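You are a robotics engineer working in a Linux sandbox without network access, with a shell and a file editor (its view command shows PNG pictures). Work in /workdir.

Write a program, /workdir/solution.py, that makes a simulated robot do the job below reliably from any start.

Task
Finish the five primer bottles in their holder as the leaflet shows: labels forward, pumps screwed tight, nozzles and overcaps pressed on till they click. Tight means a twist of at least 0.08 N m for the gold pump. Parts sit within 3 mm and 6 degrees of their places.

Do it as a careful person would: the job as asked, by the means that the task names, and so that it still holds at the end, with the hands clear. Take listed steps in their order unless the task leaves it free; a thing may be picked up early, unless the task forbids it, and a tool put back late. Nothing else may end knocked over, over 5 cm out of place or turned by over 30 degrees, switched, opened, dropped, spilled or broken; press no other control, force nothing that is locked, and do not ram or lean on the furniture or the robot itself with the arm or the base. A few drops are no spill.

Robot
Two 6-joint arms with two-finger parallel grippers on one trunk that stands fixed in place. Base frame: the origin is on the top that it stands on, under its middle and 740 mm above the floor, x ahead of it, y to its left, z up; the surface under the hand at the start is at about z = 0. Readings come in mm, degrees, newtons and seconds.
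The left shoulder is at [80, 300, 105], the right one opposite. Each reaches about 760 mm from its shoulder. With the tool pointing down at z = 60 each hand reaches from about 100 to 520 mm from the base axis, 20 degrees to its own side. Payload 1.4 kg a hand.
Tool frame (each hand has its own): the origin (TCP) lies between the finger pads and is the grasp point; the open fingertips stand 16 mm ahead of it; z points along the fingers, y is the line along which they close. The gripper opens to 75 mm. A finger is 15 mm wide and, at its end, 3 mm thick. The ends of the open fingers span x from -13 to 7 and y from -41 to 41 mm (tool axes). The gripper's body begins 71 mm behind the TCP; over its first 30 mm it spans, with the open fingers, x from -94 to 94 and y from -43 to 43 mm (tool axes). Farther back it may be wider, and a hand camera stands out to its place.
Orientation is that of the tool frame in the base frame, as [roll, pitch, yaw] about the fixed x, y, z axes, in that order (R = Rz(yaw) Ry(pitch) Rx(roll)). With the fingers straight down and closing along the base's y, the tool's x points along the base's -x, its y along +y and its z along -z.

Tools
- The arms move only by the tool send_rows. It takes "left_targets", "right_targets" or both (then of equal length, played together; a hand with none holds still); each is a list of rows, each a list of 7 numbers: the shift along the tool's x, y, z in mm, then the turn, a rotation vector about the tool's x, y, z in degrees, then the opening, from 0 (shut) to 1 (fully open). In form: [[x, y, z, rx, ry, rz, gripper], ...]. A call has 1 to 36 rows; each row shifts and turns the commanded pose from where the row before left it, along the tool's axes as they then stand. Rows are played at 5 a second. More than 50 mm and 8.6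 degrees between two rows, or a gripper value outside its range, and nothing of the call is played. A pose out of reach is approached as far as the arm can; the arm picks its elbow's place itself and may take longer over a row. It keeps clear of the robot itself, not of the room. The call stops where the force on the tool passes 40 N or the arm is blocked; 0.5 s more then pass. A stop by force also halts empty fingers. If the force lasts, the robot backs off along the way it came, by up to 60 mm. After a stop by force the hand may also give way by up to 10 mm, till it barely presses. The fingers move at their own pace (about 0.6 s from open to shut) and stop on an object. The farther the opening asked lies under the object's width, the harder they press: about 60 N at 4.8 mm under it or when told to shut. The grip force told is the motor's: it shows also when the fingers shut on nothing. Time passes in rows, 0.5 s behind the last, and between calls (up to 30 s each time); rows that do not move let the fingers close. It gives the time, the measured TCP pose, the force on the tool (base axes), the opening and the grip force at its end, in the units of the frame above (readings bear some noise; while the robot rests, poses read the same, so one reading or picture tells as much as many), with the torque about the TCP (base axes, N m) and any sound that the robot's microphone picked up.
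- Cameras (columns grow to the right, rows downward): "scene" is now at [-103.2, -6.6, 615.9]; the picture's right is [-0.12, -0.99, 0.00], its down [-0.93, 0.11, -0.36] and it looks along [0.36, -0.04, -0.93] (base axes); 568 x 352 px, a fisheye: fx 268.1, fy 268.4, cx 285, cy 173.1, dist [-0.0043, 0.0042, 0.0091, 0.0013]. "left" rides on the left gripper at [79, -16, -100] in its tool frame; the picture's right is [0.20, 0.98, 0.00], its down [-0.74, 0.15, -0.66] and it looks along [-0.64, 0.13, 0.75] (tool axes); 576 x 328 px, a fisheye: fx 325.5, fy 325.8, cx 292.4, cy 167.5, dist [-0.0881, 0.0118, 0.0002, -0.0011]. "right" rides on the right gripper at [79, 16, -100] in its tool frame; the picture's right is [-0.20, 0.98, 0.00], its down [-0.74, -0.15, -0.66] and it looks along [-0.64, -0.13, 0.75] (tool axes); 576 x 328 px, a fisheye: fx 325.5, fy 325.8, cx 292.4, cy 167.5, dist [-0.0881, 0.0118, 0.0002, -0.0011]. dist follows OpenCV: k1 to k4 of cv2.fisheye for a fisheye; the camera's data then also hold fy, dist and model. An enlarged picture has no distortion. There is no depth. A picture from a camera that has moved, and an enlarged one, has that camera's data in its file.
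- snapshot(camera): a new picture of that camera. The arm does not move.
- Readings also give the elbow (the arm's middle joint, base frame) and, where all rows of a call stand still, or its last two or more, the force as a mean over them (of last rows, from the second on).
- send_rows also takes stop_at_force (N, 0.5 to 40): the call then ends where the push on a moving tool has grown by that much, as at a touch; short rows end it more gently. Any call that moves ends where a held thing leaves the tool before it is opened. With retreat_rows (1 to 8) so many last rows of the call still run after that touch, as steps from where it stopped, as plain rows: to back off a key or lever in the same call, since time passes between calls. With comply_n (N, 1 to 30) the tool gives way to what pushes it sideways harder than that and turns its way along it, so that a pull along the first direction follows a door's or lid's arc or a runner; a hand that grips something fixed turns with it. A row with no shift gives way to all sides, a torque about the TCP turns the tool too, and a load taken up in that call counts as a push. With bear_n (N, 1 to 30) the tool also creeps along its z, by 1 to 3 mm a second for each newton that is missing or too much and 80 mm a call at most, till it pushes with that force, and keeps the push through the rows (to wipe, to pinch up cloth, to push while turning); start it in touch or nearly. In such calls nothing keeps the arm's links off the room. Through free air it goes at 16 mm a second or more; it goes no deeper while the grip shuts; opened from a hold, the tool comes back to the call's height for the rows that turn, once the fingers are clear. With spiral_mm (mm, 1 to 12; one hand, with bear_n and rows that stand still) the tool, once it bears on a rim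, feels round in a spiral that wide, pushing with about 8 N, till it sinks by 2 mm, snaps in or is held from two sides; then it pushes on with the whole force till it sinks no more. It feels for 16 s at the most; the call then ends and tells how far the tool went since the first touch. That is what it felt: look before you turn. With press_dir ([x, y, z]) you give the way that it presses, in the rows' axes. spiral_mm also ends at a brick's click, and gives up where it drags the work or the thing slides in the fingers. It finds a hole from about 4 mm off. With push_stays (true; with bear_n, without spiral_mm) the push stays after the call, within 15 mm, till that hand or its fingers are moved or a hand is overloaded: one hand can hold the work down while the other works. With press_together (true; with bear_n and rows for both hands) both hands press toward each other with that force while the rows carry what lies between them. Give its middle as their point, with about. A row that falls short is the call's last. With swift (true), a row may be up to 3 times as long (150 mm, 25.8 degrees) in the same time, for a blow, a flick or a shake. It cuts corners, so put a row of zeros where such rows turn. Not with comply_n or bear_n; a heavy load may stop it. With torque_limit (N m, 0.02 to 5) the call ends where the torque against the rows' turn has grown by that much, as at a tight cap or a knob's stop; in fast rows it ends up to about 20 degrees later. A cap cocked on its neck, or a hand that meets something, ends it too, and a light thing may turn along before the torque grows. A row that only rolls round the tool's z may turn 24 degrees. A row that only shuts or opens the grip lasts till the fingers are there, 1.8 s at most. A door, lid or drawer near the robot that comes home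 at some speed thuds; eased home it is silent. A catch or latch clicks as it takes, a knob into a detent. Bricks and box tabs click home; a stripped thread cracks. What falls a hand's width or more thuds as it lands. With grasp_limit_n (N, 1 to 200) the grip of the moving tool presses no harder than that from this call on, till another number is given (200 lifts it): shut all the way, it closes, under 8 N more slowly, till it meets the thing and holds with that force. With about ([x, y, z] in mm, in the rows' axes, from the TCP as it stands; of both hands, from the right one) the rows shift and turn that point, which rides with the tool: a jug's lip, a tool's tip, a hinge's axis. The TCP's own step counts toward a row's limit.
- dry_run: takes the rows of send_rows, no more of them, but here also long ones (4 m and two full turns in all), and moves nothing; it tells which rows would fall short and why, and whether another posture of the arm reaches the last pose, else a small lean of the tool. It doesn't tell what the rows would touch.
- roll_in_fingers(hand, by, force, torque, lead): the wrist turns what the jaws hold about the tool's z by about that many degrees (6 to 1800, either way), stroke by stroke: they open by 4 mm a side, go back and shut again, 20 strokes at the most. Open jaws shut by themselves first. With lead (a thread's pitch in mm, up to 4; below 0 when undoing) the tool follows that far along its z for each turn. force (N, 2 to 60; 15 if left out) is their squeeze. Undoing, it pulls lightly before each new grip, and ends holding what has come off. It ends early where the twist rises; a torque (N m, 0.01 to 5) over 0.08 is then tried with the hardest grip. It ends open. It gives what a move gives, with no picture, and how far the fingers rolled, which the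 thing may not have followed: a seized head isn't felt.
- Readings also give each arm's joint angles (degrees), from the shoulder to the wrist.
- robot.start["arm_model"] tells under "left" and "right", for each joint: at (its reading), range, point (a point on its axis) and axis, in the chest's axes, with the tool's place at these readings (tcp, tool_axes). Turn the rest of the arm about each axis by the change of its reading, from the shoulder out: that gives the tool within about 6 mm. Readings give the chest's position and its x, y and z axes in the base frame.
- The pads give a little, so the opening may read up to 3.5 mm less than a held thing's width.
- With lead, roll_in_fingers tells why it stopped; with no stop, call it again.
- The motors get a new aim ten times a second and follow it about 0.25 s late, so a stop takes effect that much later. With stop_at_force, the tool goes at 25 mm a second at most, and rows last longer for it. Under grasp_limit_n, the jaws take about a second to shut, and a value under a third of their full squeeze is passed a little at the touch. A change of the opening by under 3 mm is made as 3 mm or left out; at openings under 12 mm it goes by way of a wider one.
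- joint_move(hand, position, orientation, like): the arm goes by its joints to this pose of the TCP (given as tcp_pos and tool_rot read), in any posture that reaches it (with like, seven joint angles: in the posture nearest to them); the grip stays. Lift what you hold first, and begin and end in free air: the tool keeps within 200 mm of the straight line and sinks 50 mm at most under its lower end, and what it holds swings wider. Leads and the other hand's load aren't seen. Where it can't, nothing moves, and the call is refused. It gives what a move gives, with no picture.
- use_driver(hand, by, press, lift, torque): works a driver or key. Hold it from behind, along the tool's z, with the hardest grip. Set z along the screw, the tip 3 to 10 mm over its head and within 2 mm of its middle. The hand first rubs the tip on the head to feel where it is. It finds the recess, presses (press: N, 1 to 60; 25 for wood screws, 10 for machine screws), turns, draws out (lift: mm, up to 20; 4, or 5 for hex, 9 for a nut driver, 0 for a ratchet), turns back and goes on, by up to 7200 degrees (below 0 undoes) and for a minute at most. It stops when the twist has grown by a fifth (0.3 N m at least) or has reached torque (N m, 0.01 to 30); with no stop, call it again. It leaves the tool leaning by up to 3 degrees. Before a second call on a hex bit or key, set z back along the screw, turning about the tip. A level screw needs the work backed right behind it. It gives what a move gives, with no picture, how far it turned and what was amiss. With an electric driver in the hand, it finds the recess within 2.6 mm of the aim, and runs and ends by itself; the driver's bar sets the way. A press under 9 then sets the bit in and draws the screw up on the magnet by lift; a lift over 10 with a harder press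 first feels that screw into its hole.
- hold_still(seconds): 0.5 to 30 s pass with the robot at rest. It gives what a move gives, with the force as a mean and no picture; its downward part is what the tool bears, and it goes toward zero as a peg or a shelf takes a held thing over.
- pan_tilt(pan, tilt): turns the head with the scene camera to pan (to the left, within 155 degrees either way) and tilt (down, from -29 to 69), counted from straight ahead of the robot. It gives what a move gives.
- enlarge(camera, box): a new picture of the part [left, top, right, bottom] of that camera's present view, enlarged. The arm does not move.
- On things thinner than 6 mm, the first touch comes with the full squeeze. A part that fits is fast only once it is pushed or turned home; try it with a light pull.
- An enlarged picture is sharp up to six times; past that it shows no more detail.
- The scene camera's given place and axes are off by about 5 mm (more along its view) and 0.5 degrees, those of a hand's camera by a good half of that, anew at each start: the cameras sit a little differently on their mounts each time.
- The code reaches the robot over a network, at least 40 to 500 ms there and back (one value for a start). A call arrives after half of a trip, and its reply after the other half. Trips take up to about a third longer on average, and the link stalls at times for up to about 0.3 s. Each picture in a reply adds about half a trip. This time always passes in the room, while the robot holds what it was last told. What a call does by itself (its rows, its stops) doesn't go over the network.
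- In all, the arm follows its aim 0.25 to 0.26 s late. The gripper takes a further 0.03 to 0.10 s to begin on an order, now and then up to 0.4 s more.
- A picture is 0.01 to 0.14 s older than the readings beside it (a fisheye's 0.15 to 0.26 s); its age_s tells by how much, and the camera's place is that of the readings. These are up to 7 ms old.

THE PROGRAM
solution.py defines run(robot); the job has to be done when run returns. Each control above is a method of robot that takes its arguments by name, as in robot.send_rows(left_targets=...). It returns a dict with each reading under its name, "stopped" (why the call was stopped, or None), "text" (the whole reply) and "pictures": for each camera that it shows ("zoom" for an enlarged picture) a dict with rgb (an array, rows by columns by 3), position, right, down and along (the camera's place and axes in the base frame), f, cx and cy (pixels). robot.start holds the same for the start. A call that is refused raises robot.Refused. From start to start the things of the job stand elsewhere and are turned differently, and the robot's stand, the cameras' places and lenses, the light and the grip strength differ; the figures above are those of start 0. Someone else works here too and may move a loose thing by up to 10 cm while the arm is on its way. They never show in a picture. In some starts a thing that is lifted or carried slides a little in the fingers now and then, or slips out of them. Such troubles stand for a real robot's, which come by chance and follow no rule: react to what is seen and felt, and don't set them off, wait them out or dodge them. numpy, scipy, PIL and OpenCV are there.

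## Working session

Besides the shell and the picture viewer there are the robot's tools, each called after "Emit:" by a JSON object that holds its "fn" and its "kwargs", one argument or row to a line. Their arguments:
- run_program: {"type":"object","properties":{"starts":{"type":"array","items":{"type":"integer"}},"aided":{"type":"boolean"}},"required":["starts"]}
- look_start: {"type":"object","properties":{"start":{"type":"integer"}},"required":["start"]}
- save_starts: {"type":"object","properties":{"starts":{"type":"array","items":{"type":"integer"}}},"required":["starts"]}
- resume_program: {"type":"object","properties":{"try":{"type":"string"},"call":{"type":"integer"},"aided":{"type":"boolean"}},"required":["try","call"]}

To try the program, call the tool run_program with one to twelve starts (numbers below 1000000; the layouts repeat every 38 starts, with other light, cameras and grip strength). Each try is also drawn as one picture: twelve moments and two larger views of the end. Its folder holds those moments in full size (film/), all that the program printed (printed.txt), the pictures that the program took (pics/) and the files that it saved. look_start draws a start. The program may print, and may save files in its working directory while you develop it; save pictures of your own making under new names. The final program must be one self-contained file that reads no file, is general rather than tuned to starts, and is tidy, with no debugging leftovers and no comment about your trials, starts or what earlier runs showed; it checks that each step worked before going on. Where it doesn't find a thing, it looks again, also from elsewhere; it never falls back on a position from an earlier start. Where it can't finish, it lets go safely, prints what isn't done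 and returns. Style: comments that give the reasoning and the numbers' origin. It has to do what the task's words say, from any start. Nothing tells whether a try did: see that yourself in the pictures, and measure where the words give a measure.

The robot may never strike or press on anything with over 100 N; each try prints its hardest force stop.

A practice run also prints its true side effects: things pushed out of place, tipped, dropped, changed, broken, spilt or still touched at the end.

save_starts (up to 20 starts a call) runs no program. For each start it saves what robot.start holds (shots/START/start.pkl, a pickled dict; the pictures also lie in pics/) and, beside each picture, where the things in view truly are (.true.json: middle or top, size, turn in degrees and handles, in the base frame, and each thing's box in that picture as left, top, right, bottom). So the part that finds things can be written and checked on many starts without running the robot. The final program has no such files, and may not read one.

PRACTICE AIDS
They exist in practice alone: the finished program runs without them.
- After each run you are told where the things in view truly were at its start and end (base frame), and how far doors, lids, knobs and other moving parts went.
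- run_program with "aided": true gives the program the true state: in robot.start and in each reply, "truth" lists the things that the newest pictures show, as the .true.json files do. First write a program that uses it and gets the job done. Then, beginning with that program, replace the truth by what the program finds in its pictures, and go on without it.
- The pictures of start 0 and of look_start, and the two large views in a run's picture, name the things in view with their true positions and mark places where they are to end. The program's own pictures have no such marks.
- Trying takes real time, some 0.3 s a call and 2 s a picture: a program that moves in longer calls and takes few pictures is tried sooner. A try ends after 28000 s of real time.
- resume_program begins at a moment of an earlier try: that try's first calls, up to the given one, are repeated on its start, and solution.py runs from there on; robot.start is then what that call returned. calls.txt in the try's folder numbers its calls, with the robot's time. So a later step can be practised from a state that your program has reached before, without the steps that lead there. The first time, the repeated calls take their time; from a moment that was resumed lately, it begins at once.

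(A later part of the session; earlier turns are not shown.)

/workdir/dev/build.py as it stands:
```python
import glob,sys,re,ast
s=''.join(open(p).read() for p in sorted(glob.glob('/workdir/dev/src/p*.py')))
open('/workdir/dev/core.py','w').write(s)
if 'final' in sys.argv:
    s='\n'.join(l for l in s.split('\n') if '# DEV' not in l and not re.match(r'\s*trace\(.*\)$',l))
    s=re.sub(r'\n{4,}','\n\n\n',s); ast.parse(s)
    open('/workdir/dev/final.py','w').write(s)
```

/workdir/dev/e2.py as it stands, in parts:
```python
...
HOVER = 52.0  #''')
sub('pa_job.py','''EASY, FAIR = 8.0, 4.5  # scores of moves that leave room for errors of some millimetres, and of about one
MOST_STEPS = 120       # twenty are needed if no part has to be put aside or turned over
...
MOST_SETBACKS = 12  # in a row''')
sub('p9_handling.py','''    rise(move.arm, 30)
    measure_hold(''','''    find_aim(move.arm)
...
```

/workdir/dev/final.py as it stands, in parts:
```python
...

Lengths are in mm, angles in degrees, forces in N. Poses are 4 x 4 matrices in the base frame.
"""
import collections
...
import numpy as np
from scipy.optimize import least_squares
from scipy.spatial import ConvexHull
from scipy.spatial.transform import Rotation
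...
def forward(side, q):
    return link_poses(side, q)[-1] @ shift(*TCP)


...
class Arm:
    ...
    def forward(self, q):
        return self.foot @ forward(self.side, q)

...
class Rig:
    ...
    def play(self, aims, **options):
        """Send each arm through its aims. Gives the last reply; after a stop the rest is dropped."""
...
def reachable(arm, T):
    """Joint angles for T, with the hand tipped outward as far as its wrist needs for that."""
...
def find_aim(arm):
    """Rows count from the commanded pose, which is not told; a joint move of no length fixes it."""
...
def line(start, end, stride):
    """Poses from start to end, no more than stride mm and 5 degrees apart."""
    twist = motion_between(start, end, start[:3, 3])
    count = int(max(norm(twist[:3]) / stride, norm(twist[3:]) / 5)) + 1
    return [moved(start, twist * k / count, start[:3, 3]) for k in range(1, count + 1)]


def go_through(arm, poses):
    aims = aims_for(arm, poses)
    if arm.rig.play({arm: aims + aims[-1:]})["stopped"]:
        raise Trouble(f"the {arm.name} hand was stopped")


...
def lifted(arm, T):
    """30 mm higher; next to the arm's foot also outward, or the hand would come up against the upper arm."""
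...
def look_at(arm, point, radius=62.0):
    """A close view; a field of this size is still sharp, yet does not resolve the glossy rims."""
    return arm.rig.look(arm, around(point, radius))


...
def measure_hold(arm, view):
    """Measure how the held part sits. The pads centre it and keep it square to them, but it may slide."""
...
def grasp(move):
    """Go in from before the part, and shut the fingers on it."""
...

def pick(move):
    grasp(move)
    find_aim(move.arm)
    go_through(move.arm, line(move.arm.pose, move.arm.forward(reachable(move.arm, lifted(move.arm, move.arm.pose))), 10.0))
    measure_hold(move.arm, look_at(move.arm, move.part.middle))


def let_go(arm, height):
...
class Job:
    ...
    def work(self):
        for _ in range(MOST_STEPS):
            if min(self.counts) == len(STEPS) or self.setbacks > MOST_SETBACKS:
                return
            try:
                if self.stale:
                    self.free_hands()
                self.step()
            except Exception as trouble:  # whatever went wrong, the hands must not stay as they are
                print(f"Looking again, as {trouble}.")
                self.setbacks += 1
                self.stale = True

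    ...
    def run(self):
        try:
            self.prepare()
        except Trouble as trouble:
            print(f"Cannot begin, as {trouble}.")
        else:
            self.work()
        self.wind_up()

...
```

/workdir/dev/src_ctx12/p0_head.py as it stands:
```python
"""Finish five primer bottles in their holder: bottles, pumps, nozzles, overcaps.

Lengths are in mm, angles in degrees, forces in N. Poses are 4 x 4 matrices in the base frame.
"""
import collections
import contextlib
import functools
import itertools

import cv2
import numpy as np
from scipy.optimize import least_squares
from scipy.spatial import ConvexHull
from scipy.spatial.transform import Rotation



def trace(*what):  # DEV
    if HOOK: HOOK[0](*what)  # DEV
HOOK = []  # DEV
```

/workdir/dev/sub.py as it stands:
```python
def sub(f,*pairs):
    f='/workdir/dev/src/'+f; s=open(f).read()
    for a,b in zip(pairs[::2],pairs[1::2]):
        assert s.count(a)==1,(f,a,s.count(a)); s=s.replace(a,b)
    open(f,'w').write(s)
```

```bash
cd /workdir/dev; sed -n 31,400p src/p7_survey.py
```

```text
    return result


def find_holder(views):
    """The holder is the slate bar of its size with none of that colour round it."""
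    xs, ys = np.arange(120, 520, 2.0), np.arange(-560, 620, 2.0)
    dark = top_view(views, ("slate", "black"), xs, ys, HOLDER_TOP - 3)
    inside, around = (cv2.boxFilter(dark, -1, size, normalize=False, borderType=cv2.BORDER_CONSTANT)
                      for size in ((151, 33), (171, 53)))
    i, j = np.unravel_index((2 * inside - around).argmax(), dark.shape)
    return Thing("holder", shift(xs[i], ys[j]))


def find_leaflet(views, holder):
    """Its foot is the place behind the holder where the bench turns white over the board's width."""
    xs, ys = holder.pose[0, 3] + np.arange(150, 330, 2.0), holder.pose[1, 3] + np.arange(-400, 500, 2.0)
    white = cv2.boxFilter(top_view(views, ("white",), xs, ys, 0), -1, (210, 7), borderType=cv2.BORDER_CONSTANT)
    rise = white[8:] - white[:-8]
    i, j = np.unravel_index(rise.argmax(), rise.shape)
    leaflet = Thing("leaflet", shift(xs[i + 4], ys[j]))
    leaflet.pose = Fit(views, leaflet, [], (5, 8, 0.01, 0.01, 0.5, 3), reach=14, pivot=leaflet.pose[:3, 3]).pose
    return leaflet


# ======================================================================================
# Finding the parts
# ======================================================================================

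# The patch by which a part is first noticed: its colour, its size and its height in the part.
PATCHES = {colour: (colour, 42.0, 36.0) for colour in COLOURS}
PATCHES.update(pump=("gold", 24.0, 63.0), nozzle=("white", 16.0, 7.0), overcap=("dark", 28.0, 15.0))
KINDS = {**dict.fromkeys(COLOURS, 1), "pump": 5, "nozzle": 5, "overcap": 5}
BENCH_FRONT = -40.0
SURE = 0.78  # a match's quality; labels, tabs and shadows that happen to look like a part get up to about 0.67


def patch_map(view, kind):
    likeness = view.likeness(PATCHES[kind][0])
    if kind in COLOURS:  # bridge the label, which is 23 mm high
        size = int(14 * view.scale(view.on_level(view.size / 2, 0))) * 2 + 1
        return cv2.morphologyEx(likeness, cv2.MORPH_CLOSE, np.ones((size, size)))
    return np.clip(likeness / 1.5 - 1.5, 0, 1) if kind == "overcap" else likeness


def patches(view, kind):
    """Pixels at which the view has a patch of that kind's colour and size."""
    size = PATCHES[kind][1] * view.scale(view.on_level(view.size / 2, 0))
    skip = max(int(size / 12), 1)
    image = cv2.blur(patch_map(view, kind), (skip, skip))[::skip, ::skip]
    inner, outer = (cv2.GaussianBlur(image, (0, 0), share * size / skip) for share in (0.22, 0.7))
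    standing_out = inner - 0.8 * outer
    peaks = (standing_out == cv2.dilate(standing_out, np.ones((7, 7)))) & (standing_out > 0.15)
    return np.argwhere(peaks)[:, ::-1] * float(skip)


def in_sight(eye, points, things):
    """Which of these points none of the things hides from eye."""
    reach, free = norm(points - eye, axis=1), np.ones(len(points), bool)
    for _, _, hits in first_hits(eye, unit(points - eye), things):
        free &= hits > reach
    return free


def unhidden(view, points, others):
    """Which of these points the view shows."""
    in_field = view.shows(view.project(points)) & (view.depth(points) > 20)
    return in_field & in_sight(view.eye, points, others + view.robot_parts)


def quality_of(view, part, fit, others):
    """From 0 to 1: how well outline and colour agree with the part, and how much of it shows."""
    whole = Outline(view, part, [], free=True)
    showing = fit.seen * whole.total / max(len(whole.points), 1)
    main = part.pieces[0]
    inside = apply(part.pose, main.middle + np.vstack([(main.corners[::3] - main.middle) * k for k in (0.4, 0.75)]))
    inside = inside[unhidden(view, inside, others)]
    filled = sample(patch_map(view, part.kind), view.project(inside)).mean() if len(inside) else 0.0
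    score = fit.score
    if part.kind == "nozzle" and score > 0.4:  # its shaded side is as bright as the wood, so go by colour
        contrast = Outline(view, part, others).contrast(np.zeros((1, 1, 2)), 2 * view.scale(part.middle))
        score = np.clip(contrast / 0.6, 0, 1).sum() / max(len(contrast), 1)
    return score * min(showing + 0.25, 1) * min(filled / 0.45, 1)


def rest_poses(kind, odd):
    """The usual or the odd ways in which such a part rests, with its patch over the origin.

    Each comes with whether something has to prop the part up for it.
    """
    def tipped(tilt, floor=0.0):
        pose = turn("y", tilt) @ shift(z=-PATCHES[kind][2])
        pose = raised(pose, floor - Thing(kind, pose).corners()[:, 2].min())
        yaws = np.arange(0, 360, 10) if tilt else np.arange(0, 90 if kind in COLOURS else 1, 12)
        return [(each @ turn("z", spin), floor > 0 or tilt % 90 > 0)
                for each in turn("z", yaws) @ pose for spin in ((0, 90) if kind in COLOURS else (0,))]

    if not odd:
        return tipped(90 if kind == "pump" else 0)
    if kind == "pump":  # its tube leans on the holder, or its head has slid into a pocket
        return tipped(110) + tipped(128, POCKET_FLOOR) + tipped(90, HOLDER_TOP)
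    if kind == "overcap":  # it is too wide to stay on the holder's ledge
        return tipped(90)
    in_pocket = tipped(0, POCKET_FLOOR) + tipped(55) + tipped(72) + tipped(110) if kind in COLOURS else []
    return tipped(90) + tipped(0, HOLDER_TOP) + tipped(90, HOLDER_TOP) + in_pocket


def tell_ends(view, part, others):
    """A nozzle's or overcap's outline is much the same either way round; its open end shows as a dark hole."""
    length = 2 * part.local_middle[2]
    other_way = part.pose @ shift(z=length) @ turn("x", 180)
    top_shown, foot_shown = sorted((part.pose, other_way), key=lambda pose: -pose[:3, 2] @ (view.eye - part.middle))
    slant = angle_between(top_shown[:3, 2], view.eye - apply(top_shown, (0, 0, length)))

    def face(*radii):
        return apply(top_shown, np.vstack([ring(radius, length, n=12) for radius in radii]))

    def brightness(points, percentile=50):
        return np.percentile(sample(view.rgb, view.project(points)).mean(1), percentile) + 0.1

    if slant > 62 or not unhidden(view, face(2, 6), others).all():
        return
    if part.kind == "nozzle":  # a hole is at most 0.8 times as bright as the ring round it, a top at least 0.95
        is_open, sure = brightness(face(1, 2, 3), 12) < 0.85 * brightness(face(5.6)), True
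    else:
        # The inside is at most 0.04 times as bright as the bench, unless the camera looks right
        # down it. The glossy top has 0.3, but only 0.07 where it mirrors the hand.
        share = brightness(face(2, 4.5, 7)) / brightness(ring(32, 0, *part.middle[:2]), 65)
        is_open, sure = share < 0.055, share < 0.04 or share > 0.25
    part.pose, part.ends_known = foot_shown if is_open else top_shown, sure


def label_evidence(view, bottle, others):
    """Above 0 if the view shows labels where the bottle's pose has them, below 0 if they are on the other two sides.

    Across a label's upper and lower edge ln(RGB) changes by 0.5 or more, on a bare side by 0.15 at the most.
    """
    evidence = 0.0
    for k in range(4):
        side = bottle.pose @ turn("z", 90 * k)
        inner, outer = (apply(side, [(17.3, y, z) for y in range(-10, 11, 4) for z in heights])
                        for heights in ((30.2, 47.6), (24.7, 53.1)))
        shown = unhidden(view, inner, others) & unhidden(view, outer, others)
        if shown.sum() >= 4 and angle_between(side[:3, 0], view.eye - inner.mean(0)) < 78:
            inside, outside = (np.log(sample(view.rgb, view.project(points[shown])) + 4) for points in (inner, outer))
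            evidence += (-1) ** k * min(norm(np.median(inside - outside, 0)) - 0.3, 0.3)
    return evidence


def tell_way_round(view, part, others):
    """Correct what the outline alone hardly shows."""
    if part.kind in COLOURS and label_evidence(view, part, others) < 0:
        part.pose = part.pose @ turn("z", 90)
    elif part.kind in ("nozzle", "overcap") and not part.ends_known:
        tell_ends(view, part, others)


def match(view, kind, pixel, others, odd):
    """The part of that kind that best explains the patch at pixel, with its quality; or None."""
    guesses = []
    guess = Thing(kind, np.eye(4))
    for pose, propped in rest_poses(kind, odd):
        height = apply(pose, (0, 0, PATCHES[kind][2]))[2]
        patch = view.on_level(pixel, height)
        guess = guess.at(shift(*patch[:2]) @ pose)
        if gaps(apply(guess.pose, guess.skin), 0.0, others) < 12 if propped else gaps(patch[None], 0.0, others) > 0:
            score, pixels = best_shift(view, guess, others, 0.25 * PATCHES[kind][1] * view.scale(patch))
            guesses.append((score, guess.at(shift(*view.on_level(pixel + pixels, height) - patch) @ guess.pose)))
    best = None
    for score, guess in sorted(guesses, key=lambda each: -each[0])[:3]:
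        if score > 0.15:
            tilt = 6.0 if odd and PATCHES[kind][2] > 30 else 0.3  # the long ones may lean on something
            fit = Fit([view], guess, others, (4, 4, 0.3, tilt, tilt, 8), reach=5)
            part = guess.at(fit.pose)
            part.quality = quality_of(view, part, fit, others)
            if best is None or part.quality > best.quality:
                best = part
    if best:
        tell_way_round(view, best, others)
    return best


def overlap(a, b):
    """Whether two things reach into each other by more than measuring can explain."""
    def cores(thing):
        return apply(thing.pose, np.vstack([piece.middle + (piece.corners[::5] - piece.middle) * k
                                            for piece in thing.pieces for k in (0, 0.5)]))
    return a.distance(cores(b)).min() < -1.5 or b.distance(cores(a)).min() < -1.5


def unexplained(view, kind, pixel, others, odd):
    """Whether a patch lies over the bench and belongs to none of the others."""
    height = 40.0 if odd else 13.0 if kind == "pump" else PATCHES[kind][2]
    patch, bench = view.on_level(pixel[None], height), view.on_level(pixel[None], 0.0)
    return (patch[0, 0] > BENCH_FRONT and unhidden(view, patch, others)[0]
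            and unhidden(view, bench, [other for other in others if other.kind == kind])[0])


def find_parts(views, wanted, known, odd=False):
    """The parts that the views show besides the known things; wanted tells how many of each kind are sought."""
    sought = [(view, kind, pixel) for kind, count in wanted.items() if count > 0
              for view in views for pixel in patches(view, kind)]
    parts = []
    for least in (SURE, 0.65):  # the sure ones first, as they may hide some of the others
        others = known + parts
        matches = [match(view, kind, pixel, others, odd) for view, kind, pixel in sought
                   if sum(part.kind == kind for part in parts) < wanted[kind]
                   and unexplained(view, kind, pixel, others, odd)]
        for part in sorted(filter(None, matches), key=lambda each: -each.quality):
            trace("match", part)
            if (part.quality > least and sum(other.kind == part.kind for other in parts) < wanted[part.kind]
                    and not any(overlap(part, other) for other in parts + [k for k in known if k.kind in KINDS])):
                parts.append(part)
    return parts


def head_views(rig, holder):
    """The head camera's enlarged views of all the bench on which parts may lie."""
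    views = []
    for y in holder.pose[1, 3] + np.array([410, 150, -110, -370]):
        rig.turn_head(0.8 * heading((380, y)), 56)
        views += [rig.look(None, ring(195, 20, x, y, n=8)) for x in (140, 460)]
    return views


class Search:
    """Keeps the odds that a missing part lies at each place, and takes a hand's camera where they are best."""

    def __init__(self, rig, holder):
        self.rig = rig
        xs, ys = np.arange(0, 421 + holder.pose[0, 3] - 20, 20.0), holder.pose[1, 3] + np.arange(-480, 581, 20.0)
        cells = np.array([(x, y, 10.0) for x in xs for y in ys])
        bodies = rig.things + [arm.body()[1] for arm in rig.arms]
        self.cells = cells[gaps(cells[:, None], 0.0, bodies) > 5]
        self.odds = np.ones(len(self.cells))

    def note(self, views):
        """A part is seldom missed in plain view, but more often where it seems to touch something."""
        for offsets, factor in ((ring(10, 0, n=4), 0.25), (np.vstack([ring(22, 0, n=4), ring(22, 22, n=4)]), 0.1)):
            shown = [np.all([unhidden(view, self.cells + offset, self.rig.things) for offset in offsets], axis=0)
                     for view in views]
            self.odds[np.any(shown, axis=0)] *= factor

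    def near(self, part, distance):
        return norm(self.cells[:, :2] - part.middle[:2], axis=1) < distance

    def look(self):
        count, dice = 250, self.rig.dice
        targets = self.cells[dice.choice(len(self.cells), count, p=self.odds / self.odds.sum())]
        yaw, slant, distance = dice.uniform((-180, 0, 250), (180, 35, 380), (count, 3)).T
        sight = hand_pose(targets, yaw, slant)
        eyes = targets - sight[:, :3, 2] * distance[:, None]
        options = []
        for arm in self.rig.arms:
            poses = hand_pose(eyes, yaw, slant - 27)  # at 27 degrees to the fingers the camera sees past their tips
            poses[:, :3, 3] -= poses[:, :3, :3] @ arm.mount[:3, 3]
            q = arm.inverse(poses)
            for k in np.flatnonzero(arm.room(q) > 3)[:25]:
                if lowest(arm, q[k]) > OVER_PARTS and clearance(arm, q[k:k + 1], FULL_OPENING)[0] > 30:
                    near = norm(self.cells - targets[k], axis=1) < 0.3 * distance[k]
                    free = in_sight(eyes[k], self.cells[near], self.rig.things + [arm.body()[1]])
                    options.append((self.odds[near][free].sum(), arm, q[k], ring(0.4 * distance[k], 10, *targets[k, :2])))
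        for _, arm, q, field in sorted(options, key=lambda each: -each[0])[:6]:
            try:
                take_turn(arm)
                arm.opening = FULL_OPENING
                travel(arm, q)
            except Trouble:
                continue
            return [self.rig.look(arm, field)]
        return []


def survey(rig, holder, wanted, urgent, former):
    """Find the wanted loose parts afresh: with the head's camera, then with the hands' for the rest.

    The search goes on for longer while one of the urgent kinds is missing. former tells where the
    parts were before, if they have been found before; some may have fallen since.
    """
    for arm in rig.arms:
        park(arm)
    views = head_views(rig, holder)
    rig.things = [thing for thing in rig.things if thing.kind != "leaflet"] + [find_leaflet(views, holder)]
    wanted, unsure, search = dict(wanted), [], Search(rig, holder)

    def is_near(part, others):
        return any(other.kind == part.kind and norm(other.middle - part.middle) < 15 for other in others)

    def accept(part):
        if wanted[part.kind] > 0 and not any(overlap(part, other) for other in rig.things if other.kind in KINDS):
            rig.things.append(part)
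            wanted[part.kind] -= 1

    def take_stock(views, odd_kinds):
        """A doubtful match draws the search there, and counts only if nothing better turns up."""
        search.note(views)
        for odd in (False, True):
            sought = {kind: count for kind, count in wanted.items() if kind in odd_kinds or not odd}
            for part in find_parts(views, sought, rig.things, odd):
                if part.quality > SURE:
                    accept(part)
                else:
                    if sum(is_near(part, [other]) for other in unsure) < 2:
                        search.odds[search.near(part, 35)] = 10
                    unsure.append(part)

    take_stock(views, KINDS if former else ["pump"])
    for part in former:
        if not is_near(part, rig.things):
            search.odds *= 1 + 6 * search.near(part, 45) + 3 * search.near(part, 120)
    for look in range(32):
        if any(count for kind, count in wanted.items() if look < 14 or kind in urgent):
            take_stock(search.look(), KINDS if former or look > 4 else ["pump"])
    for part in sorted(unsure, key=lambda each: -each.quality):
        accept(part)
```

```bash
cd /workdir/dev; cat src/p2_vision.py src/p6_calibration.py
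```

```text
# ======================================================================================
# Vision: colours, and fitting a thing's outline to the edges in a picture
# ======================================================================================

# Colours are judged against the bench's wood, which cancels each camera's cast and gain.
# Each is a stretch in the plane (ln red/green, ln blue/green), counted from neutral grey,
# with its width and its range of ln(green / wood's green).
GREY_IN_WOOD = (-0.19, 0.30)
PALETTE = {
    "wood": ((0.15, -0.24), (0.26, -0.40), 0.035, (-0.75, 0.40)),
    "green": ((-0.25, -0.22), (-0.80, -0.45), 0.10, (-1.2, 0.8)),
    "yellow": ((0.09, -0.62), (0.19, -1.60), 0.045, (-0.9, 0.9)),
    "orange": ((0.42, -0.50), (0.85, -1.20), 0.06, (-1.4, 0.5)),
    "pink": ((0.30, 0.05), (0.80, 0.35), 0.08, (-1.4, 0.6)),
    "purple": ((0.18, 0.35), (0.45, 0.95), 0.08, (-1.6, 0.4)),
    "gold": ((0.19, -0.58), (0.52, -1.25), 0.05, (-1.3, 0.9)),
    "white": ((0.00, 0.02), (0.06, -0.11), 0.04, (-0.30, 1.0)),
    "slate": ((-0.07, 0.12), (0.02, -0.04), 0.04, (-1.25, -0.20)),
    "black": ((-0.06, 0.12), (0.28, -0.42), 0.08, (-2.6, -1.00)),
}
GRID_LOW, GRID_STEP, GRID_SIZE = np.array([-1.0, -1.8, -2.4]), np.array([0.02, 0.03, 0.08]), (100, 100, 44)


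def colour_tables():
    """For each colour, the chance that a pixel of given chroma and brightness has it."""
    a, b, v = (low + gap * np.arange(n) for low, gap, n in zip(GRID_LOW, GRID_STEP, GRID_SIZE))
    chroma = np.stack(np.meshgrid(a, b, indexing="ij"), -1)
    fit = {}
    for name, (start, end, width, (dimmest, brightest)) in PALETTE.items():
        along = np.subtract(end, start)
        share = np.clip((chroma - start) @ along / (along @ along), 0, 1)
        off = norm(chroma - start - share[..., None] * along, axis=-1) / width
        out = np.maximum(0, np.maximum(dimmest - v, v - brightest)) / 0.1
        fit[name] = (1 + (off[..., None] ** 2 + out ** 2) / 6) ** -4  # a bell with long tails
    total = sum(fit.values()) + 0.004
    fit["yellow"] += 0.6 * fit["gold"]  # in the shade it mirrors the wood, and looks golden
    return {name: (value / total).astype(np.float32).ravel() for name, value in fit.items()}


COLOUR_TABLES = colour_tables()


def sample(image, points):
    """Bilinear samples of an image at an array of (column, row) points."""
    flat = points.reshape(-1, points.shape[-2], 2).astype(np.float32)
    values = cv2.remap(image, flat[..., 0], flat[..., 1], cv2.INTER_LINEAR, borderMode=cv2.BORDER_REPLICATE)
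    return values.reshape(points.shape[:-1] + image.shape[2:])


def camera_pose(picture):
    T = shift(*picture["position"])
    axes = np.array([picture["right"], picture["down"], picture["along"]]).T
    T[:3, :3] = Rotation.from_matrix(axes).as_matrix()
    return T


def fisheye_pixels(lens, points):
    """Where points, given in the camera's axes, lie in its whole picture."""
    off = np.hypot(points[..., :1], points[..., 1:2]) + 1e-9
    angle = np.minimum(np.arctan2(off, points[..., 2:]), 1.5)
    bent = angle * (1 + sum(k * angle ** (2 * n + 2) for n, k in enumerate(lens["dist"])))
    return points[..., :2] / off * bent * (lens["f"], lens["fy"]) + (lens["cx"], lens["cy"])


def wood_colour(picture):
    """The bench's colour in a whole picture: the commonest hue among the brownish pixels."""
    rgb = cv2.blur(picture["rgb"].astype(np.float32), (5, 5)).reshape(-1, 3) + 4
    chroma = np.log(rgb[:, ::2] / rgb[:, 1:2])
    brown = (chroma[:, 0] > 0.08) & (chroma[:, 1] < -0.15) & (rgb[:, 1] > 40)
    typical = brown & (norm(chroma - np.median(chroma[brown], 0), axis=1) < 0.08)
    return np.median(rgb[typical], 0) - 4


class View:
    """An enlarged picture (these have no distortion) and its camera's pose."""

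    def __init__(self, picture, pose, wood, robot_parts=()):
        self.rgb = cv2.GaussianBlur(picture["rgb"].astype(np.float32), (0, 0), 0.6)
        self.size = np.array(self.rgb.shape[1::-1])
        self.f, self.centre = picture["f"], np.array([picture["cx"], picture["cy"]])
        self.pose, self.wood, self.robot_parts = pose, wood, list(robot_parts)
        self.maps = {}
        # The exposure changes from picture to picture, so take the wood's brightness from this one.
        log = np.log((self.rgb[::6, ::6].reshape(-1, 3) + 4) / (wood + 4))
        wooden = (norm(log[:, ::2] - log[:, 1:2], axis=1) < 0.09) & (log[:, 1] > -0.7)
        if wooden.mean() > 0.08:
            self.wood = (wood + 4) * np.exp(np.median(log[wooden, 1])) - 4

    @property
    def eye(self):
        return self.pose[:3, 3]

    def depth(self, points):
        return (points - self.eye) @ self.pose[:3, 2]

    def in_front(self, corners):
        """The corners of what is left of a convex piece once the part beside and behind the camera is cut off."""
        depths = self.depth(corners) - 40
        ahead = depths > 0
        near, far = corners[~ahead][:, None], corners[ahead]
        share = depths[~ahead][:, None] / (depths[~ahead][:, None] - depths[ahead])
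        return np.vstack([far, (near + share[..., None] * (far - near)).reshape(-1, 3)])

    def project(self, points):
        local = (points - self.eye) @ self.pose[:3, :3]
        return self.f * local[..., :2] / np.maximum(local[..., 2:], 1.0) + self.centre

    def rays(self, pixels):
        flat = (np.asarray(pixels, float) - self.centre) / self.f
        return unit(np.concatenate([flat, np.ones_like(flat[..., :1])], -1) @ self.pose[:3, :3].T)

    def on_level(self, pixels, z):
        rays = self.rays(pixels)
        return self.eye + rays * (z - self.eye[2]) / np.minimum(rays[..., 2:], -1e-3)

    def scale(self, point):
        """Pixels per mm at that point."""
        return self.f / max(self.depth(point), 1.0)

    def shows(self, pixels, border=4):
        return ((pixels > border) & (pixels < self.size - 1 - border)).all(-1)

    def likeness(self, colour):
        """A map that rises by about 1 from outside to inside a piece of that colour."""
        if "index" not in self.maps:
            log = np.log((self.rgb + 4) / (self.wood + 4).astype(np.float32))
            coords = (log[..., 0] - log[..., 1] - GREY_IN_WOOD[0],
                      log[..., 2] - log[..., 1] - GREY_IN_WOOD[1], log[..., 1])
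            cells = [np.clip((c - low) / gap + 0.5, 0, n - 1).astype(np.int32)
                     for c, low, gap, n in zip(coords, GRID_LOW, GRID_STEP, GRID_SIZE)]
            self.maps["index"] = np.ravel_multi_index(cells, GRID_SIZE)
            self.maps["dark"] = -3.5 * log.mean(2)  # merely darker than what lies round it
            self.maps["light"] = -self.maps["dark"]
        if colour not in self.maps:
            self.maps[colour] = COLOUR_TABLES[colour][self.maps["index"]]
        return self.maps[colour]


def first_hits(eye, rays, things):
    """For each piece of things that some ray meets: the piece and the rays' distances to it."""
    for thing in things:
        to_middle = thing.middle - eye
        if ((rays @ to_middle) ** 2 > to_middle @ to_middle - thing.radius ** 2).any():
            local_eye, local_rays = apply(inv(thing.pose), eye), rays @ thing.pose[:3, :3]
            for piece in thing.pieces:
                if piece.solid:
                    yield thing, piece, piece.entry(local_eye, local_rays)


class Outline:
    """Points along the visible edges of a thing's pieces, with outward normals in the picture.

    With free, all of the outline counts, shown or not. With plain, an edge counts whatever
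    its colours are: that suits a thing that is known to be there, in any shade and before any background.
    """

    def __init__(self, view, thing, others, count=160, free=False, plain=False):
        hulls = []
        for piece in thing.pieces:
            corners = view.in_front(apply(thing.pose, piece.corners))
            if piece.traced and len(corners) > 2:
                pixels = view.project(corners)
                order = cv2.convexHull(pixels.astype(np.float32), returnPoints=False)[:, 0]
                order = np.r_[order, order[0]]
                hulls.append((piece, corners[order], pixels[order]))
        length = sum(norm(np.diff(pixels, axis=0), axis=1).sum() for _, _, pixels in hulls)
        spacing = np.clip(length / count, 2.0, 12.0)
        points, normals, owners = [np.zeros((0, 3))], [np.zeros((0, 2))], []
        for piece, corners, pixels in hulls:
            sides = np.diff(pixels, axis=0) + 1e-9
            run = np.r_[0, np.cumsum(norm(sides, axis=1))]
            at = np.arange(min(spacing, run[-1]) / 2, run[-1], spacing)
            side = np.searchsorted(run, at) - 1
            share = ((at - run[side]) / (run[side + 1] - run[side]))[:, None]
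            nearness = 1 / view.depth(corners)[:, None]  # so that the points are evenly spread in the picture
            first, second = nearness[side] * (1 - share), nearness[side + 1] * share
            points.append((corners[side] * first + corners[side + 1] * second) / (first + second))
            normals.append(unit(sides[side])[:, ::-1] * (1, -1))
            owners += [piece] * len(at)
        points, normals, owners = np.vstack(points), np.vstack(normals), np.array(owners)
        keep = view.shows(view.project(points)) | free
        self.total = len(points)
        points, normals, owners = points[keep], normals[keep], owners[keep]

        # An edge is of no use where something stands before it, or has its colour behind it.
        colours = np.array([piece.colour for piece in owners], dtype="U8")
        slack = np.array([0.8 if piece.solid else 3.0 for piece in owners])
        nearest, alike = np.full(len(points), np.inf), np.zeros(len(points), bool)
        around = [thing] + [other for other in others if other is not thing] + view.robot_parts * (not free)
        for other, piece, reach in first_hits(view.eye, unit(points - view.eye), around):
            if other is thing:
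                reach[owners == piece] = np.inf
            closer = reach < nearest
            nearest[closer] = reach[closer]
            alike[closer] = (colours[closer] == piece.colour) & (other is thing or not plain)
        visible = nearest > norm(points - view.eye, axis=1) - slack
        keep = visible & ~alike
        self.points, self.normals, self.colours = points[keep], normals[keep], colours[keep]
        self.owners, self.pixels = owners[keep], view.project(points[keep])
        self.view, self.floor = view, 0.55 if plain else 0.12
        self.scale = view.scale(self.points.mean(0) if keep.any() else thing.middle)
        self.gap = max(2.0, 0.9 * self.scale)  # glossy rims mirror the bench; judge past them

    def likeness(self, pixels):
        """Each point's own colour map, read at pixels (one row of them for each point)."""
        values = np.zeros(pixels.shape[:-1], np.float32)
        for colour in set(self.colours):
            mine = self.colours == colour
            values[mine] = sample(self.view.likeness(colour), pixels[mine])
        return values

    def contrast(self, offsets, gap):
        """How much more the inside than the outside has the right colour, offsets away."""
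        at = self.pixels[:, None] + offsets
        across = gap * self.normals[:, None]
        return np.clip(self.likeness(at - across) - self.likeness(at + across), -0.3, 1.0)

    def agreement(self, offsets):
        """For each column of offsets, how well the outline lies on edges if its points are moved by them."""
        at, across = self.pixels[:, None] + offsets, 0.7 * self.gap * self.normals[:, None]
        inner, outer = sample(self.view.rgb, at - across), sample(self.view.rgb, at + across)
        sharpness = np.minimum(norm(inner - outer, axis=-1) / (inner + outer + 40).mean(-1) / 0.1, 1)
        return (sharpness * (self.floor + (1 - self.floor) * self.contrast(offsets, self.gap))).mean(0)

    def edges(self, reach):
        """The likeliest edge along each normal: its offset in pixels and its worth from 0 to 1."""
        offsets = np.arange(-reach - 1.5, reach + 1.6, 0.5)
        line = offsets[None, :, None] * self.normals[:, None]
        tangents = (self.normals[:, ::-1] * (1, -1))[:, None]
        profile = sum(sample(self.view.rgb, self.pixels[:, None] + line + k * tangents) for k in (-1.2, 0, 1.2))
        slope = norm(profile[:, 4:] - profile[:, :-4], axis=2)
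        relative = slope / (profile[:, 2:-2].mean(2) + 60)
        offsets = offsets[2:-2]
        contrast = np.maximum(self.contrast(line[:, 2:-2], self.gap), 0)
        peak = np.zeros(slope.shape, bool)
        peak[:, 1:-1] = (slope[:, 1:-1] >= slope[:, :-2]) & (slope[:, 1:-1] > slope[:, 2:])
        worth = peak * np.minimum(relative / 0.12, 1) * (self.floor + (1 - self.floor) * contrast)
        best = np.clip((worth * np.sqrt(relative) * np.exp(-(offsets / reach) ** 2)).argmax(1), 1, len(offsets) - 2)
        rows = np.arange(len(best))
        before, top, after = (slope[rows, best + k] for k in (-1, 0, 1))
        between = np.clip(0.5 * (before - after) / np.minimum(before - 2 * top + after, -1e-9), -0.5, 0.5)
        return offsets[best] + 0.5 * between, worth[rows, best]


def best_shift(view, thing, others, reach):
    """Slide the outline over the picture by up to reach pixels; gives (score, shift in pixels)."""
    outline = Outline(view, thing, others, count=90)
    if len(outline.pixels) < 12:
        return 0.0, np.zeros(2)
    best = np.zeros(2)
    while True:
        gap = max(reach / 7, 1.0)
        ticks = np.arange(-reach, reach + 0.01, gap)
        offsets = best + np.stack(np.meshgrid(ticks, ticks), -1).reshape(-1, 2)
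        scores = outline.contrast(offsets[None], max(gap * 0.8, outline.gap * 0.8)).sum(0)
        best = offsets[scores.argmax()]
        if gap <= 1.5:
            # A half hidden thing has to match better than a free one to score as much.
            return scores.max() / (0.7 * len(outline.pixels) + 0.3 * outline.total), best
        reach = gap * 1.5


class Fit:
    """A thing's pose as fitted to views, starting from a pose that is known to within spread.

    spread holds six standard deviations: shifts along and turns about axes (a 3 x 3 matrix
    of columns), through the point pivot. Afterwards score is the share of the visible
    outline that lies on edges, count the number of its points, and seen their share of all.
    """

    def __init__(self, views, thing, others, spread, reach=6.0, axes=np.eye(3), pivot=None, start=None, plain=False):
        pivot = thing.middle if pivot is None else pivot
        frame = np.kron(np.eye(2), axes)
        prior = np.zeros((7, 7))
        prior[:6, :6] = frame @ np.diag(1 / np.square(spread)) @ frame.T
        # The seventh unknown is how much wider the thing looks. A small round one is shaded toward its
        # outline and looks up to 0.3 mm narrower, which must not be taken for 3 mm more of distance.
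        prior[6, 6] = (0.25 if thing.kind in ("nozzle", "overcap") else 0.001) ** -2
        self.pose, self.pivot, self.plain = thing.pose if start is None else start, pivot, plain
        self.score = self.seen = self.count = 0
        for pixels in np.r_[np.geomspace(max(reach, 2.0), 2.0, 4), 2.0]:
            current = thing.at(self.pose)
            found = [self._measure(view, current, [o for o in others if o is not thing], pixels) for view in views]
            found = [each for each in found if each]
            if not found:
                self.score = self.seen = self.count = 0
                return
            slopes, offsets, worth, noise, seen = (np.concatenate(column) for column in zip(*found))
            so_far, change = np.r_[motion_between(thing.pose, self.pose, pivot), 0], np.zeros(7)
            for width in (pixels, pixels / 2, pixels / 3):
                miss = offsets - slopes @ change
                weight = worth / noise ** 2 / (1 + (miss / width) ** 2) ** 2
                information = slopes.T @ (slopes * weight[:, None])
                change = np.linalg.solve(information + prior, slopes.T @ (weight * offsets) - prior @ so_far)
            self.pose, self.covariance = moved(self.pose, change[:6], pivot), inv(information + prior)[:6, :6]
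            tolerance = 1.0 + noise.min() / 3
            self.score = np.mean(np.minimum(worth / 0.5, 1) * (abs(offsets - slopes @ change) < tolerance))
            self.seen, self.count = seen.max(), len(offsets)

    def _measure(self, view, thing, others, reach):
        outline = Outline(view, thing, others, count=220, plain=self.plain)
        count = len(outline.pixels)
        if count < 10:
            return None
        offsets, worth = outline.edges(reach)
        flat = (outline.pixels - view.centre) / view.f
        in_camera = np.c_[outline.normals, -(outline.normals * flat).sum(1)]
        along = in_camera @ view.pose[:3, :3].T * (view.f / view.depth(outline.points))[:, None]
        slopes = np.c_[along, np.radians(np.cross(outline.points - self.pivot, along)), np.full(count, outline.scale)]
        # Neighbouring edge points err alike, so together they count as about 25 independent
        # ones, each good to 0.4 px or to the 0.1 mm that the shapes are known to.
        noise = np.hypot(0.4, 0.1 * outline.scale) * np.sqrt(max(count / 25, 1))
        return slopes, offsets, worth, np.full(count, noise), [count / outline.total]



# ======================================================================================
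# Calibration: where the links and cameras truly are, from views of the bolted holder and rack
# ======================================================================================

def flat_pose(x, y, yaw):
    return shift(x, y) @ turn("z", yaw)


def locate(view, thing, others, reach, twists=(0.0,)):
    """Slide a thing, at its height, by up to reach mm to where it matches the view best."""
    best_score, best_pose = -1.0, thing.pose
    for twist in twists:
        turned = thing.at(moved(thing.pose, (0, 0, 0, 0, 0, twist), thing.middle))
        score, pixels = best_shift(view, turned, others, reach * view.scale(thing.middle))
        if score > best_score:
            middle = view.on_level(view.project(thing.middle) + pixels, thing.middle[2])
            best_score, best_pose = score, shift(*middle - thing.middle) @ turned.pose
    return best_pose


class Sighting:
    """One view of a mark; it tells how the mark would seem to lie there if given values were true."""

    def __init__(self, rig, arm, view, columns):
        self.arm, self.columns, self.believed = arm, columns, view.pose
        if arm is None:
            self.given = view.pose @ inv(rig.head_error)
        else:
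            self.read_q, self.play = arm.read_q, arm.play
            self.torques = gravity_torques(arm.side, self.read_q)
        self.pose = self.pivot = self.whiten = None

    def seeming_pose(self, values):
        if self.arm is None:
            camera = self.given @ step(values[:6])
        else:
            q = self.read_q + values[OFFSET] + values[FLEX] * self.torques - values[PLAY] * self.play
            tool = moved(forward(self.arm.side, q), values[FOOT], arm_base(self.arm.side))
            camera = tool @ self.arm.given_mount @ step(values[MOUNT])
        return self.believed @ inv(camera) @ flat_pose(*values[-3:])

    def miss(self, values):
        """The twist from the measured to the seeming pose, and its slopes by the values."""
        values = values[self.columns]
        twists = np.array([motion_between(self.pose, self.seeming_pose(values + nudge), self.pivot)
                           for nudge in 0.01 * np.eye(len(values) + 1, len(values), -1)])
        return twists[0], (twists[1:] - twists[0]).T / 0.01


class FingerSighting(Sighting):
    """A view of the hand's own open fingers, which tells how its camera sits."""

    def __init__(self, arm, view, columns):
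        self.arm, self.columns, self.believed = arm, columns[MOUNT], view.pose

    def seeming_pose(self, values):
        return self.believed @ inv(self.arm.given_mount @ step(values))


class Calibration:
    """One least-squares fit of both arms' errors, the head camera's mount and the marks' places."""

    def __init__(self, rig, marks):
        self.rig, self.marks, self.sightings, self.dice = rig, marks, [], np.random.default_rng(1)
        groups = [(arm, ERROR_MEAN, ERROR_SPREAD) for arm in rig.arms] + [(None, np.zeros(6), (3, 3, 5, 0.35, 0.35, 0.35))]
        groups += [(mark, twist_of(mark.pose)[[0, 1, 5]], (12, 12, 2)) for mark in marks]
        owners, means, spreads = zip(*groups)
        ends = np.cumsum([len(mean) for mean in means])
        self.columns = {owner: np.arange(end - len(mean), end) for owner, mean, end in zip(owners, means, ends)}
        self.mean, self.spread = np.concatenate(means), np.concatenate(spreads)
        self.values, self.covariance = self.mean.copy(), np.diag(self.spread ** 2)

    def sight(self, arm, view):
        """Measure each mark that the view shows, and refit. Tells whether any was found."""
        found = False
        for mark in self.marks:
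            if view.shows(view.project(apply(mark.pose, mark.pieces[0].corners))).sum() < 3:
                continue
            seen = Sighting(self.rig, arm, view, np.r_[self.columns[arm], self.columns[mark]])
            expected = mark.at(seen.seeming_pose(self.values[seen.columns]))
            seen.pose, seen.pivot = expected.pose, expected.middle
            slopes = seen.miss(self.values)[1]
            doubt = np.sqrt(np.diag(slopes @ self.covariance[np.ix_(seen.columns, seen.columns)] @ slopes.T))
            twists = np.arange(-int(doubt[5]), int(doubt[5]) + 1) * 2.2
            others = [thing for thing in self.rig.things if thing is not mark]
            start = locate(view, expected, others, 3 + 3 * doubt[:3].max(), twists)
            # The pockets repeat, so a holder that is partly out of view also matches one pocket off.
            steps = (0, -1, 1) if mark.kind == "holder" and doubt[:2].max() > 8 else (0,)
            fits = [Fit([view], expected, others, 3 * doubt + (3, 3, 3, 1, 1, 1), reach=5 + doubt.max(),
                        start=start @ shift(y=k * PITCH)) for k in steps]
            fit = max(fits, key=lambda each: each.seen * (each.score - 0.7))
            if fit.score > 0.6 and fit.seen > 0.35:
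                # Besides the fit's own doubt, a camera is about 0.25 mm and 0.06 degrees off the model.
                lever = np.eye(6)
                lever[:3, 3:] = np.radians(np.cross(np.eye(3), fit.pivot - view.eye)).T
                noise = fit.covariance + lever @ np.diag([0.25 ** 2] * 3 + [0.06 ** 2] * 3) @ lever.T
                seen.pose, seen.whiten = fit.pose, inv(np.linalg.cholesky(noise))
                self.sightings.append(seen)
                self.solve()
                found = True
        return found

    def sight_fingers(self, arm):
        fingers = Thing("fingers", arm.pose, finger_pieces(arm.width))
        tips = apply(arm.pose, (0, 0, 8))
        view = self.rig.look(arm, around(tips, 62))
        view.robot_parts = []
        pixels = best_shift(view, fingers, [], 7 * view.scale(tips))[1]
        start = shift(*view.pose[:3, :2] @ pixels / view.scale(tips)) @ fingers.pose
        fit = Fit([view], fingers, [], (4, 4, 4, 1, 1, 1), reach=8, pivot=tips, start=start)
        if fit.score > 0.75:
            seen = FingerSighting(arm, view, self.columns[arm])
            noise = fit.covariance + np.diag([0.15 ** 2] * 3 + [0.3 ** 2] * 3)
            seen.pose, seen.pivot, seen.whiten = fit.pose, tips, inv(np.linalg.cholesky(noise))
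            self.sightings.append(seen)
            self.solve()
        return fit.score > 0.75

    def solve(self):
        for careful in (False, True):
            normal = np.diag(self.spread ** -2.0)
            pull = normal @ (self.mean - self.values)
            for seen in self.sightings:
                miss, slopes = (seen.whiten @ each for each in seen.miss(self.values))
                weight = 1 / (1 + miss @ miss / 60) if careful else 1.0  # a false match must not count
                normal[np.ix_(seen.columns, seen.columns)] += weight * slopes.T @ slopes
                pull[seen.columns] -= weight * slopes.T @ miss
            self.covariance = inv(normal)
            self.values = self.values + self.covariance @ pull
        for arm in self.rig.arms:
            arm.set_errors(self.values[self.columns[arm]])
        self.rig.head_error = step(self.values[self.columns[None]])
        for mark in self.marks:
            mark.pose = flat_pose(*self.values[self.columns[mark]])

    def is_sound(self, arm):
        """Whether the arm's sightings agree with each other, and its errors are of a likely size.

        Both sums of squares are in standard deviations; sound fits have at most 6 and 20, one
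        that rests on a false match has ten times that.
        """
        misses = [norm(seen.whiten @ seen.miss(self.values)[0]) ** 2 for seen in self.sightings if seen.arm is arm]
        errors = ((self.values - self.mean) / self.spread)[self.columns[arm]]
        fingers = any(isinstance(seen, FingerSighting) and seen.arm is arm for seen in self.sightings)
        return fingers and len(misses) >= 8 and np.median(misses) < 15 and errors @ errors < 60

    def postures(self, arm):
        """Many postures, well above everything, in which the arm's camera faces one of the marks."""
        dice, count = self.dice, 3000
        targets = np.array([mark.middle for mark in self.marks])[dice.integers(len(self.marks), size=count)]
        q = dice.uniform((-60, -30, 50, 10, 50, -100), (110, 60, 140, 82, 130, 100), (count * 20, 6))
        cameras = arm.forward(q) @ arm.mount
        to_target = np.repeat(targets, 20, axis=0) - cameras[:, :3, 3]
        local = np.einsum("nij,ni->nj", cameras[:, :3, :3], unit(to_target))
        # The fingers fill the lower part of the picture, so the mark belongs above its middle.
        good = (abs(local[:, 0]) < 0.25) & (abs(local[:, 1] + 0.13) < 0.13) & (local[:, 2] > 0)
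        good &= (norm(to_target, axis=1) < 460) & (unit(to_target)[:, 2] < -0.55)
        q, distances = q[good], norm(to_target[good], axis=1)
        clear = (clearance(arm, q, FULL_OPENING) > 40) & (lowest(arm, q) > OVER_PARTS + 10)
        return q[clear], distances[clear]

    def look_round(self, arm, views=9):
        """Look at the marks from postures as unlike as can be; at first from afar, as errors are large."""
        q, distances = self.postures(arm)
        corners = apply(inv(arm.forward(q) @ arm.mount), self.marks[0].corners())
        pixels = fisheye_pixels(self.rig.lenses[arm.name], corners)
        cut_off = np.maximum(abs(pixels - (288, 130)) - (230, 90), 0).max((1, 2))  # by the picture's edge or the hand
        unlikeness, used, finger_views = distances - 2 * cut_off - abs(q[:, 4:] - (90, 0)).sum(1), [], 0
        for _ in range(views + 5):
            if len(used) == views:
                return
            best = unlikeness.argmax()
            unlikeness[norm(q - q[best], axis=1) < 20] = -np.inf
            try:
                travel(arm, q[best], least=36)
            except Trouble:
                continue
            if self.sight(arm, self.rig.look(arm, np.vstack([mark.corners() for mark in self.marks]))):
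                used.append(q[best])
                if len(used) > 2 and finger_views < 3:
                    finger_views += self.sight_fingers(arm)
                apart = norm((q[:, None] - used) * (1, 1.3, 1.3, 1, 1.2, 0.5), axis=2).min(1) - 0.12 * distances
                unlikeness = np.where(np.isinf(unlikeness), unlikeness, apart)

    def run(self, arm):
        for _ in range(4):
            self.look_round(arm)
            if self.is_sound(arm):
                return
            self.sightings = [seen for seen in self.sightings if seen.arm is not arm]
            self.solve()
        raise Trouble(f"the {arm.name} camera's views of the holder do not agree")
```

```bash
cd /workdir/dev; cat > e3.py <<'EOF'
from sub import sub
sub('p0_head.py','''Lengths are in mm, angles in degrees, forces in N. Poses are 4 x 4 matrices in the base frame.
''','''The readings are several mm and degrees off, and the parts have about 1 mm of play. So the program
  1. calibrates both arms and all cameras on the bolted holder and rack;
  2. finds the loose parts by fitting their outlines to enlarged pictures;
  3. takes each part in the leaflet's order, by way of a free spot if it is hemmed in or lies badly;
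  4. measures the held part and its seat in one picture, fits it, and checks that it is home.
After any setback it frees its hands, looks for all loose parts afresh and goes on from there.

Lengths are in mm, angles in degrees, forces in N. Poses are 4 x 4 matrices in the base frame.
''','''from scipy.optimize import least_squares
''','')
sub('p9_handling.py','''def pick(move):
    grasp(move)
    find_aim(move.arm)
    go_through(move.arm, line(move.arm.pose, move.arm.forward(reachable(move.arm, lifted(move.arm, move.arm.pose))), 10.0))
    measure_hold(move.arm, look_at(move.arm, move.part.middle))
''','''def pick(move):
    arm = move.arm
    grasp(move)
    find_aim(arm)
    go_through(arm, line(arm.pose, arm.forward(reachable(arm, lifted(arm, arm.pose))), 10.0))
    measure_hold(arm, look_at(arm, move.part.middle))
''')
sub('pa_job.py','''        except Trouble as trouble:
            print(f"Cannot begin, as {trouble}.")''','''        except Exception as trouble:
            print(f"Cannot begin, as {trouble}.")''')
EOF
python e3.py; python build.py final; awk 'length>120 {print NR": "$0}' final.py
```

```text
208:         self.quality, self.ends_known = 1.0, False  # how well it matched when found; whether its open end has been made out
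693:     """The room that the controller sees round either hand at these readings. It takes the fingers as wide open, and stout."""
929:     """How far the arm and the points that it carries stay from things, robot and bench at each of the joint angles q."""
941:                           np.interp(controller_gap(q - arm.errors[OFFSET]), (-30, -6, 0, 14, FAR), (-24, 0, 3, 11, FAR)))
1032:     """Go through these true joint angles and come to rest. At speed the arm strays by over 15 mm, so it slows near things."""
1216:         groups = [(arm, ERROR_MEAN, ERROR_SPREAD) for arm in rig.arms] + [(None, np.zeros(6), (3, 3, 5, 0.35, 0.35, 0.35))]
1359:                   Piece([(x + dx, y, z) for x, z in ((5, 0), (-185, 600)) for dx in (-42, 42) for y in (-38, 38)], "robot")]
1633:                     options.append((self.odds[near][free].sum(), arm, q[k], ring(0.4 * distance[k], 10, *targets[k, :2])))
1772:     scores += [rate(arm, [poses], opening, [part, *without]) for opening in np.arange(grip.width, grip.opening, 12) if grip.sweep]
1807:         found = rated_grasps(arm, part, grip, np.vstack([angles + steps for *_, angles in found[:8]]), without) + found[8:]
1999:     """The tool's pose from which to measure the part: right before the grasp or, if it is hidden from there, near to that."""
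2004:         pose = drawn_back(moved(T, (0, 0, 0, 0, 0, yaw), T[:3, 3]) @ turn("y", swing), HOVER + min(norm((yaw, swing)), 60))
2116:     _, step, stem, _, _, nozzle, overcap = (piece.raised(height) for kind, height in SEATS.items() for piece in SHAPES[kind])
2120:     return [body, *labels] + ([neck, mouth], [*collar, step, stem], [*collar, step, nozzle], [*collar, overcap])[count - 1]
2163:         self.part.pose = measure(view, self.part.at(self.error @ self.seat), others, 8, (0.7, 0.7, 6, 2, 2, 3), pivot=pivot)
2280:                     runs.append((count + 2 * min(worst, 9) + 6 * (not arm.parked), arm, -5.0 * first, 5.0 * (count - 1)))
2390:         rig.things = [holder, rack, Thing("pole", np.eye(4)), *(Thing("foot", shift(*arm_base(side))) for side in (1, -1)),
2438:             return 0.75 if same_task and move.pocket is not None and move.hold[:3, 2] @ other.hold[:3, 2] > 0.98 else 1.0
2440:         return [move._replace(score=move.score * np.prod([doubt(move, other) for other in self.tried])) for move in moves]
2443:         return self.wiser(direct_moves(self.rig.arms, part, self.seat(pocket), self.base(pocket), pocket, known, without))
2463:             gap = self.holder.pieces[0].distance(apply(inv(self.holder.pose), part.corners() * (1, 1, 0) + 5 * UP)).min()
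2517:         self.rig.things = [thing for thing in self.rig.things if thing.kind not in KINDS or not overlap(thing, part)] + [part]
2640:         faults = [f"the {colour} bottle is not in the holder" if count == 0 else f"the {colour} bottle has no {STEPS[count]}"
```

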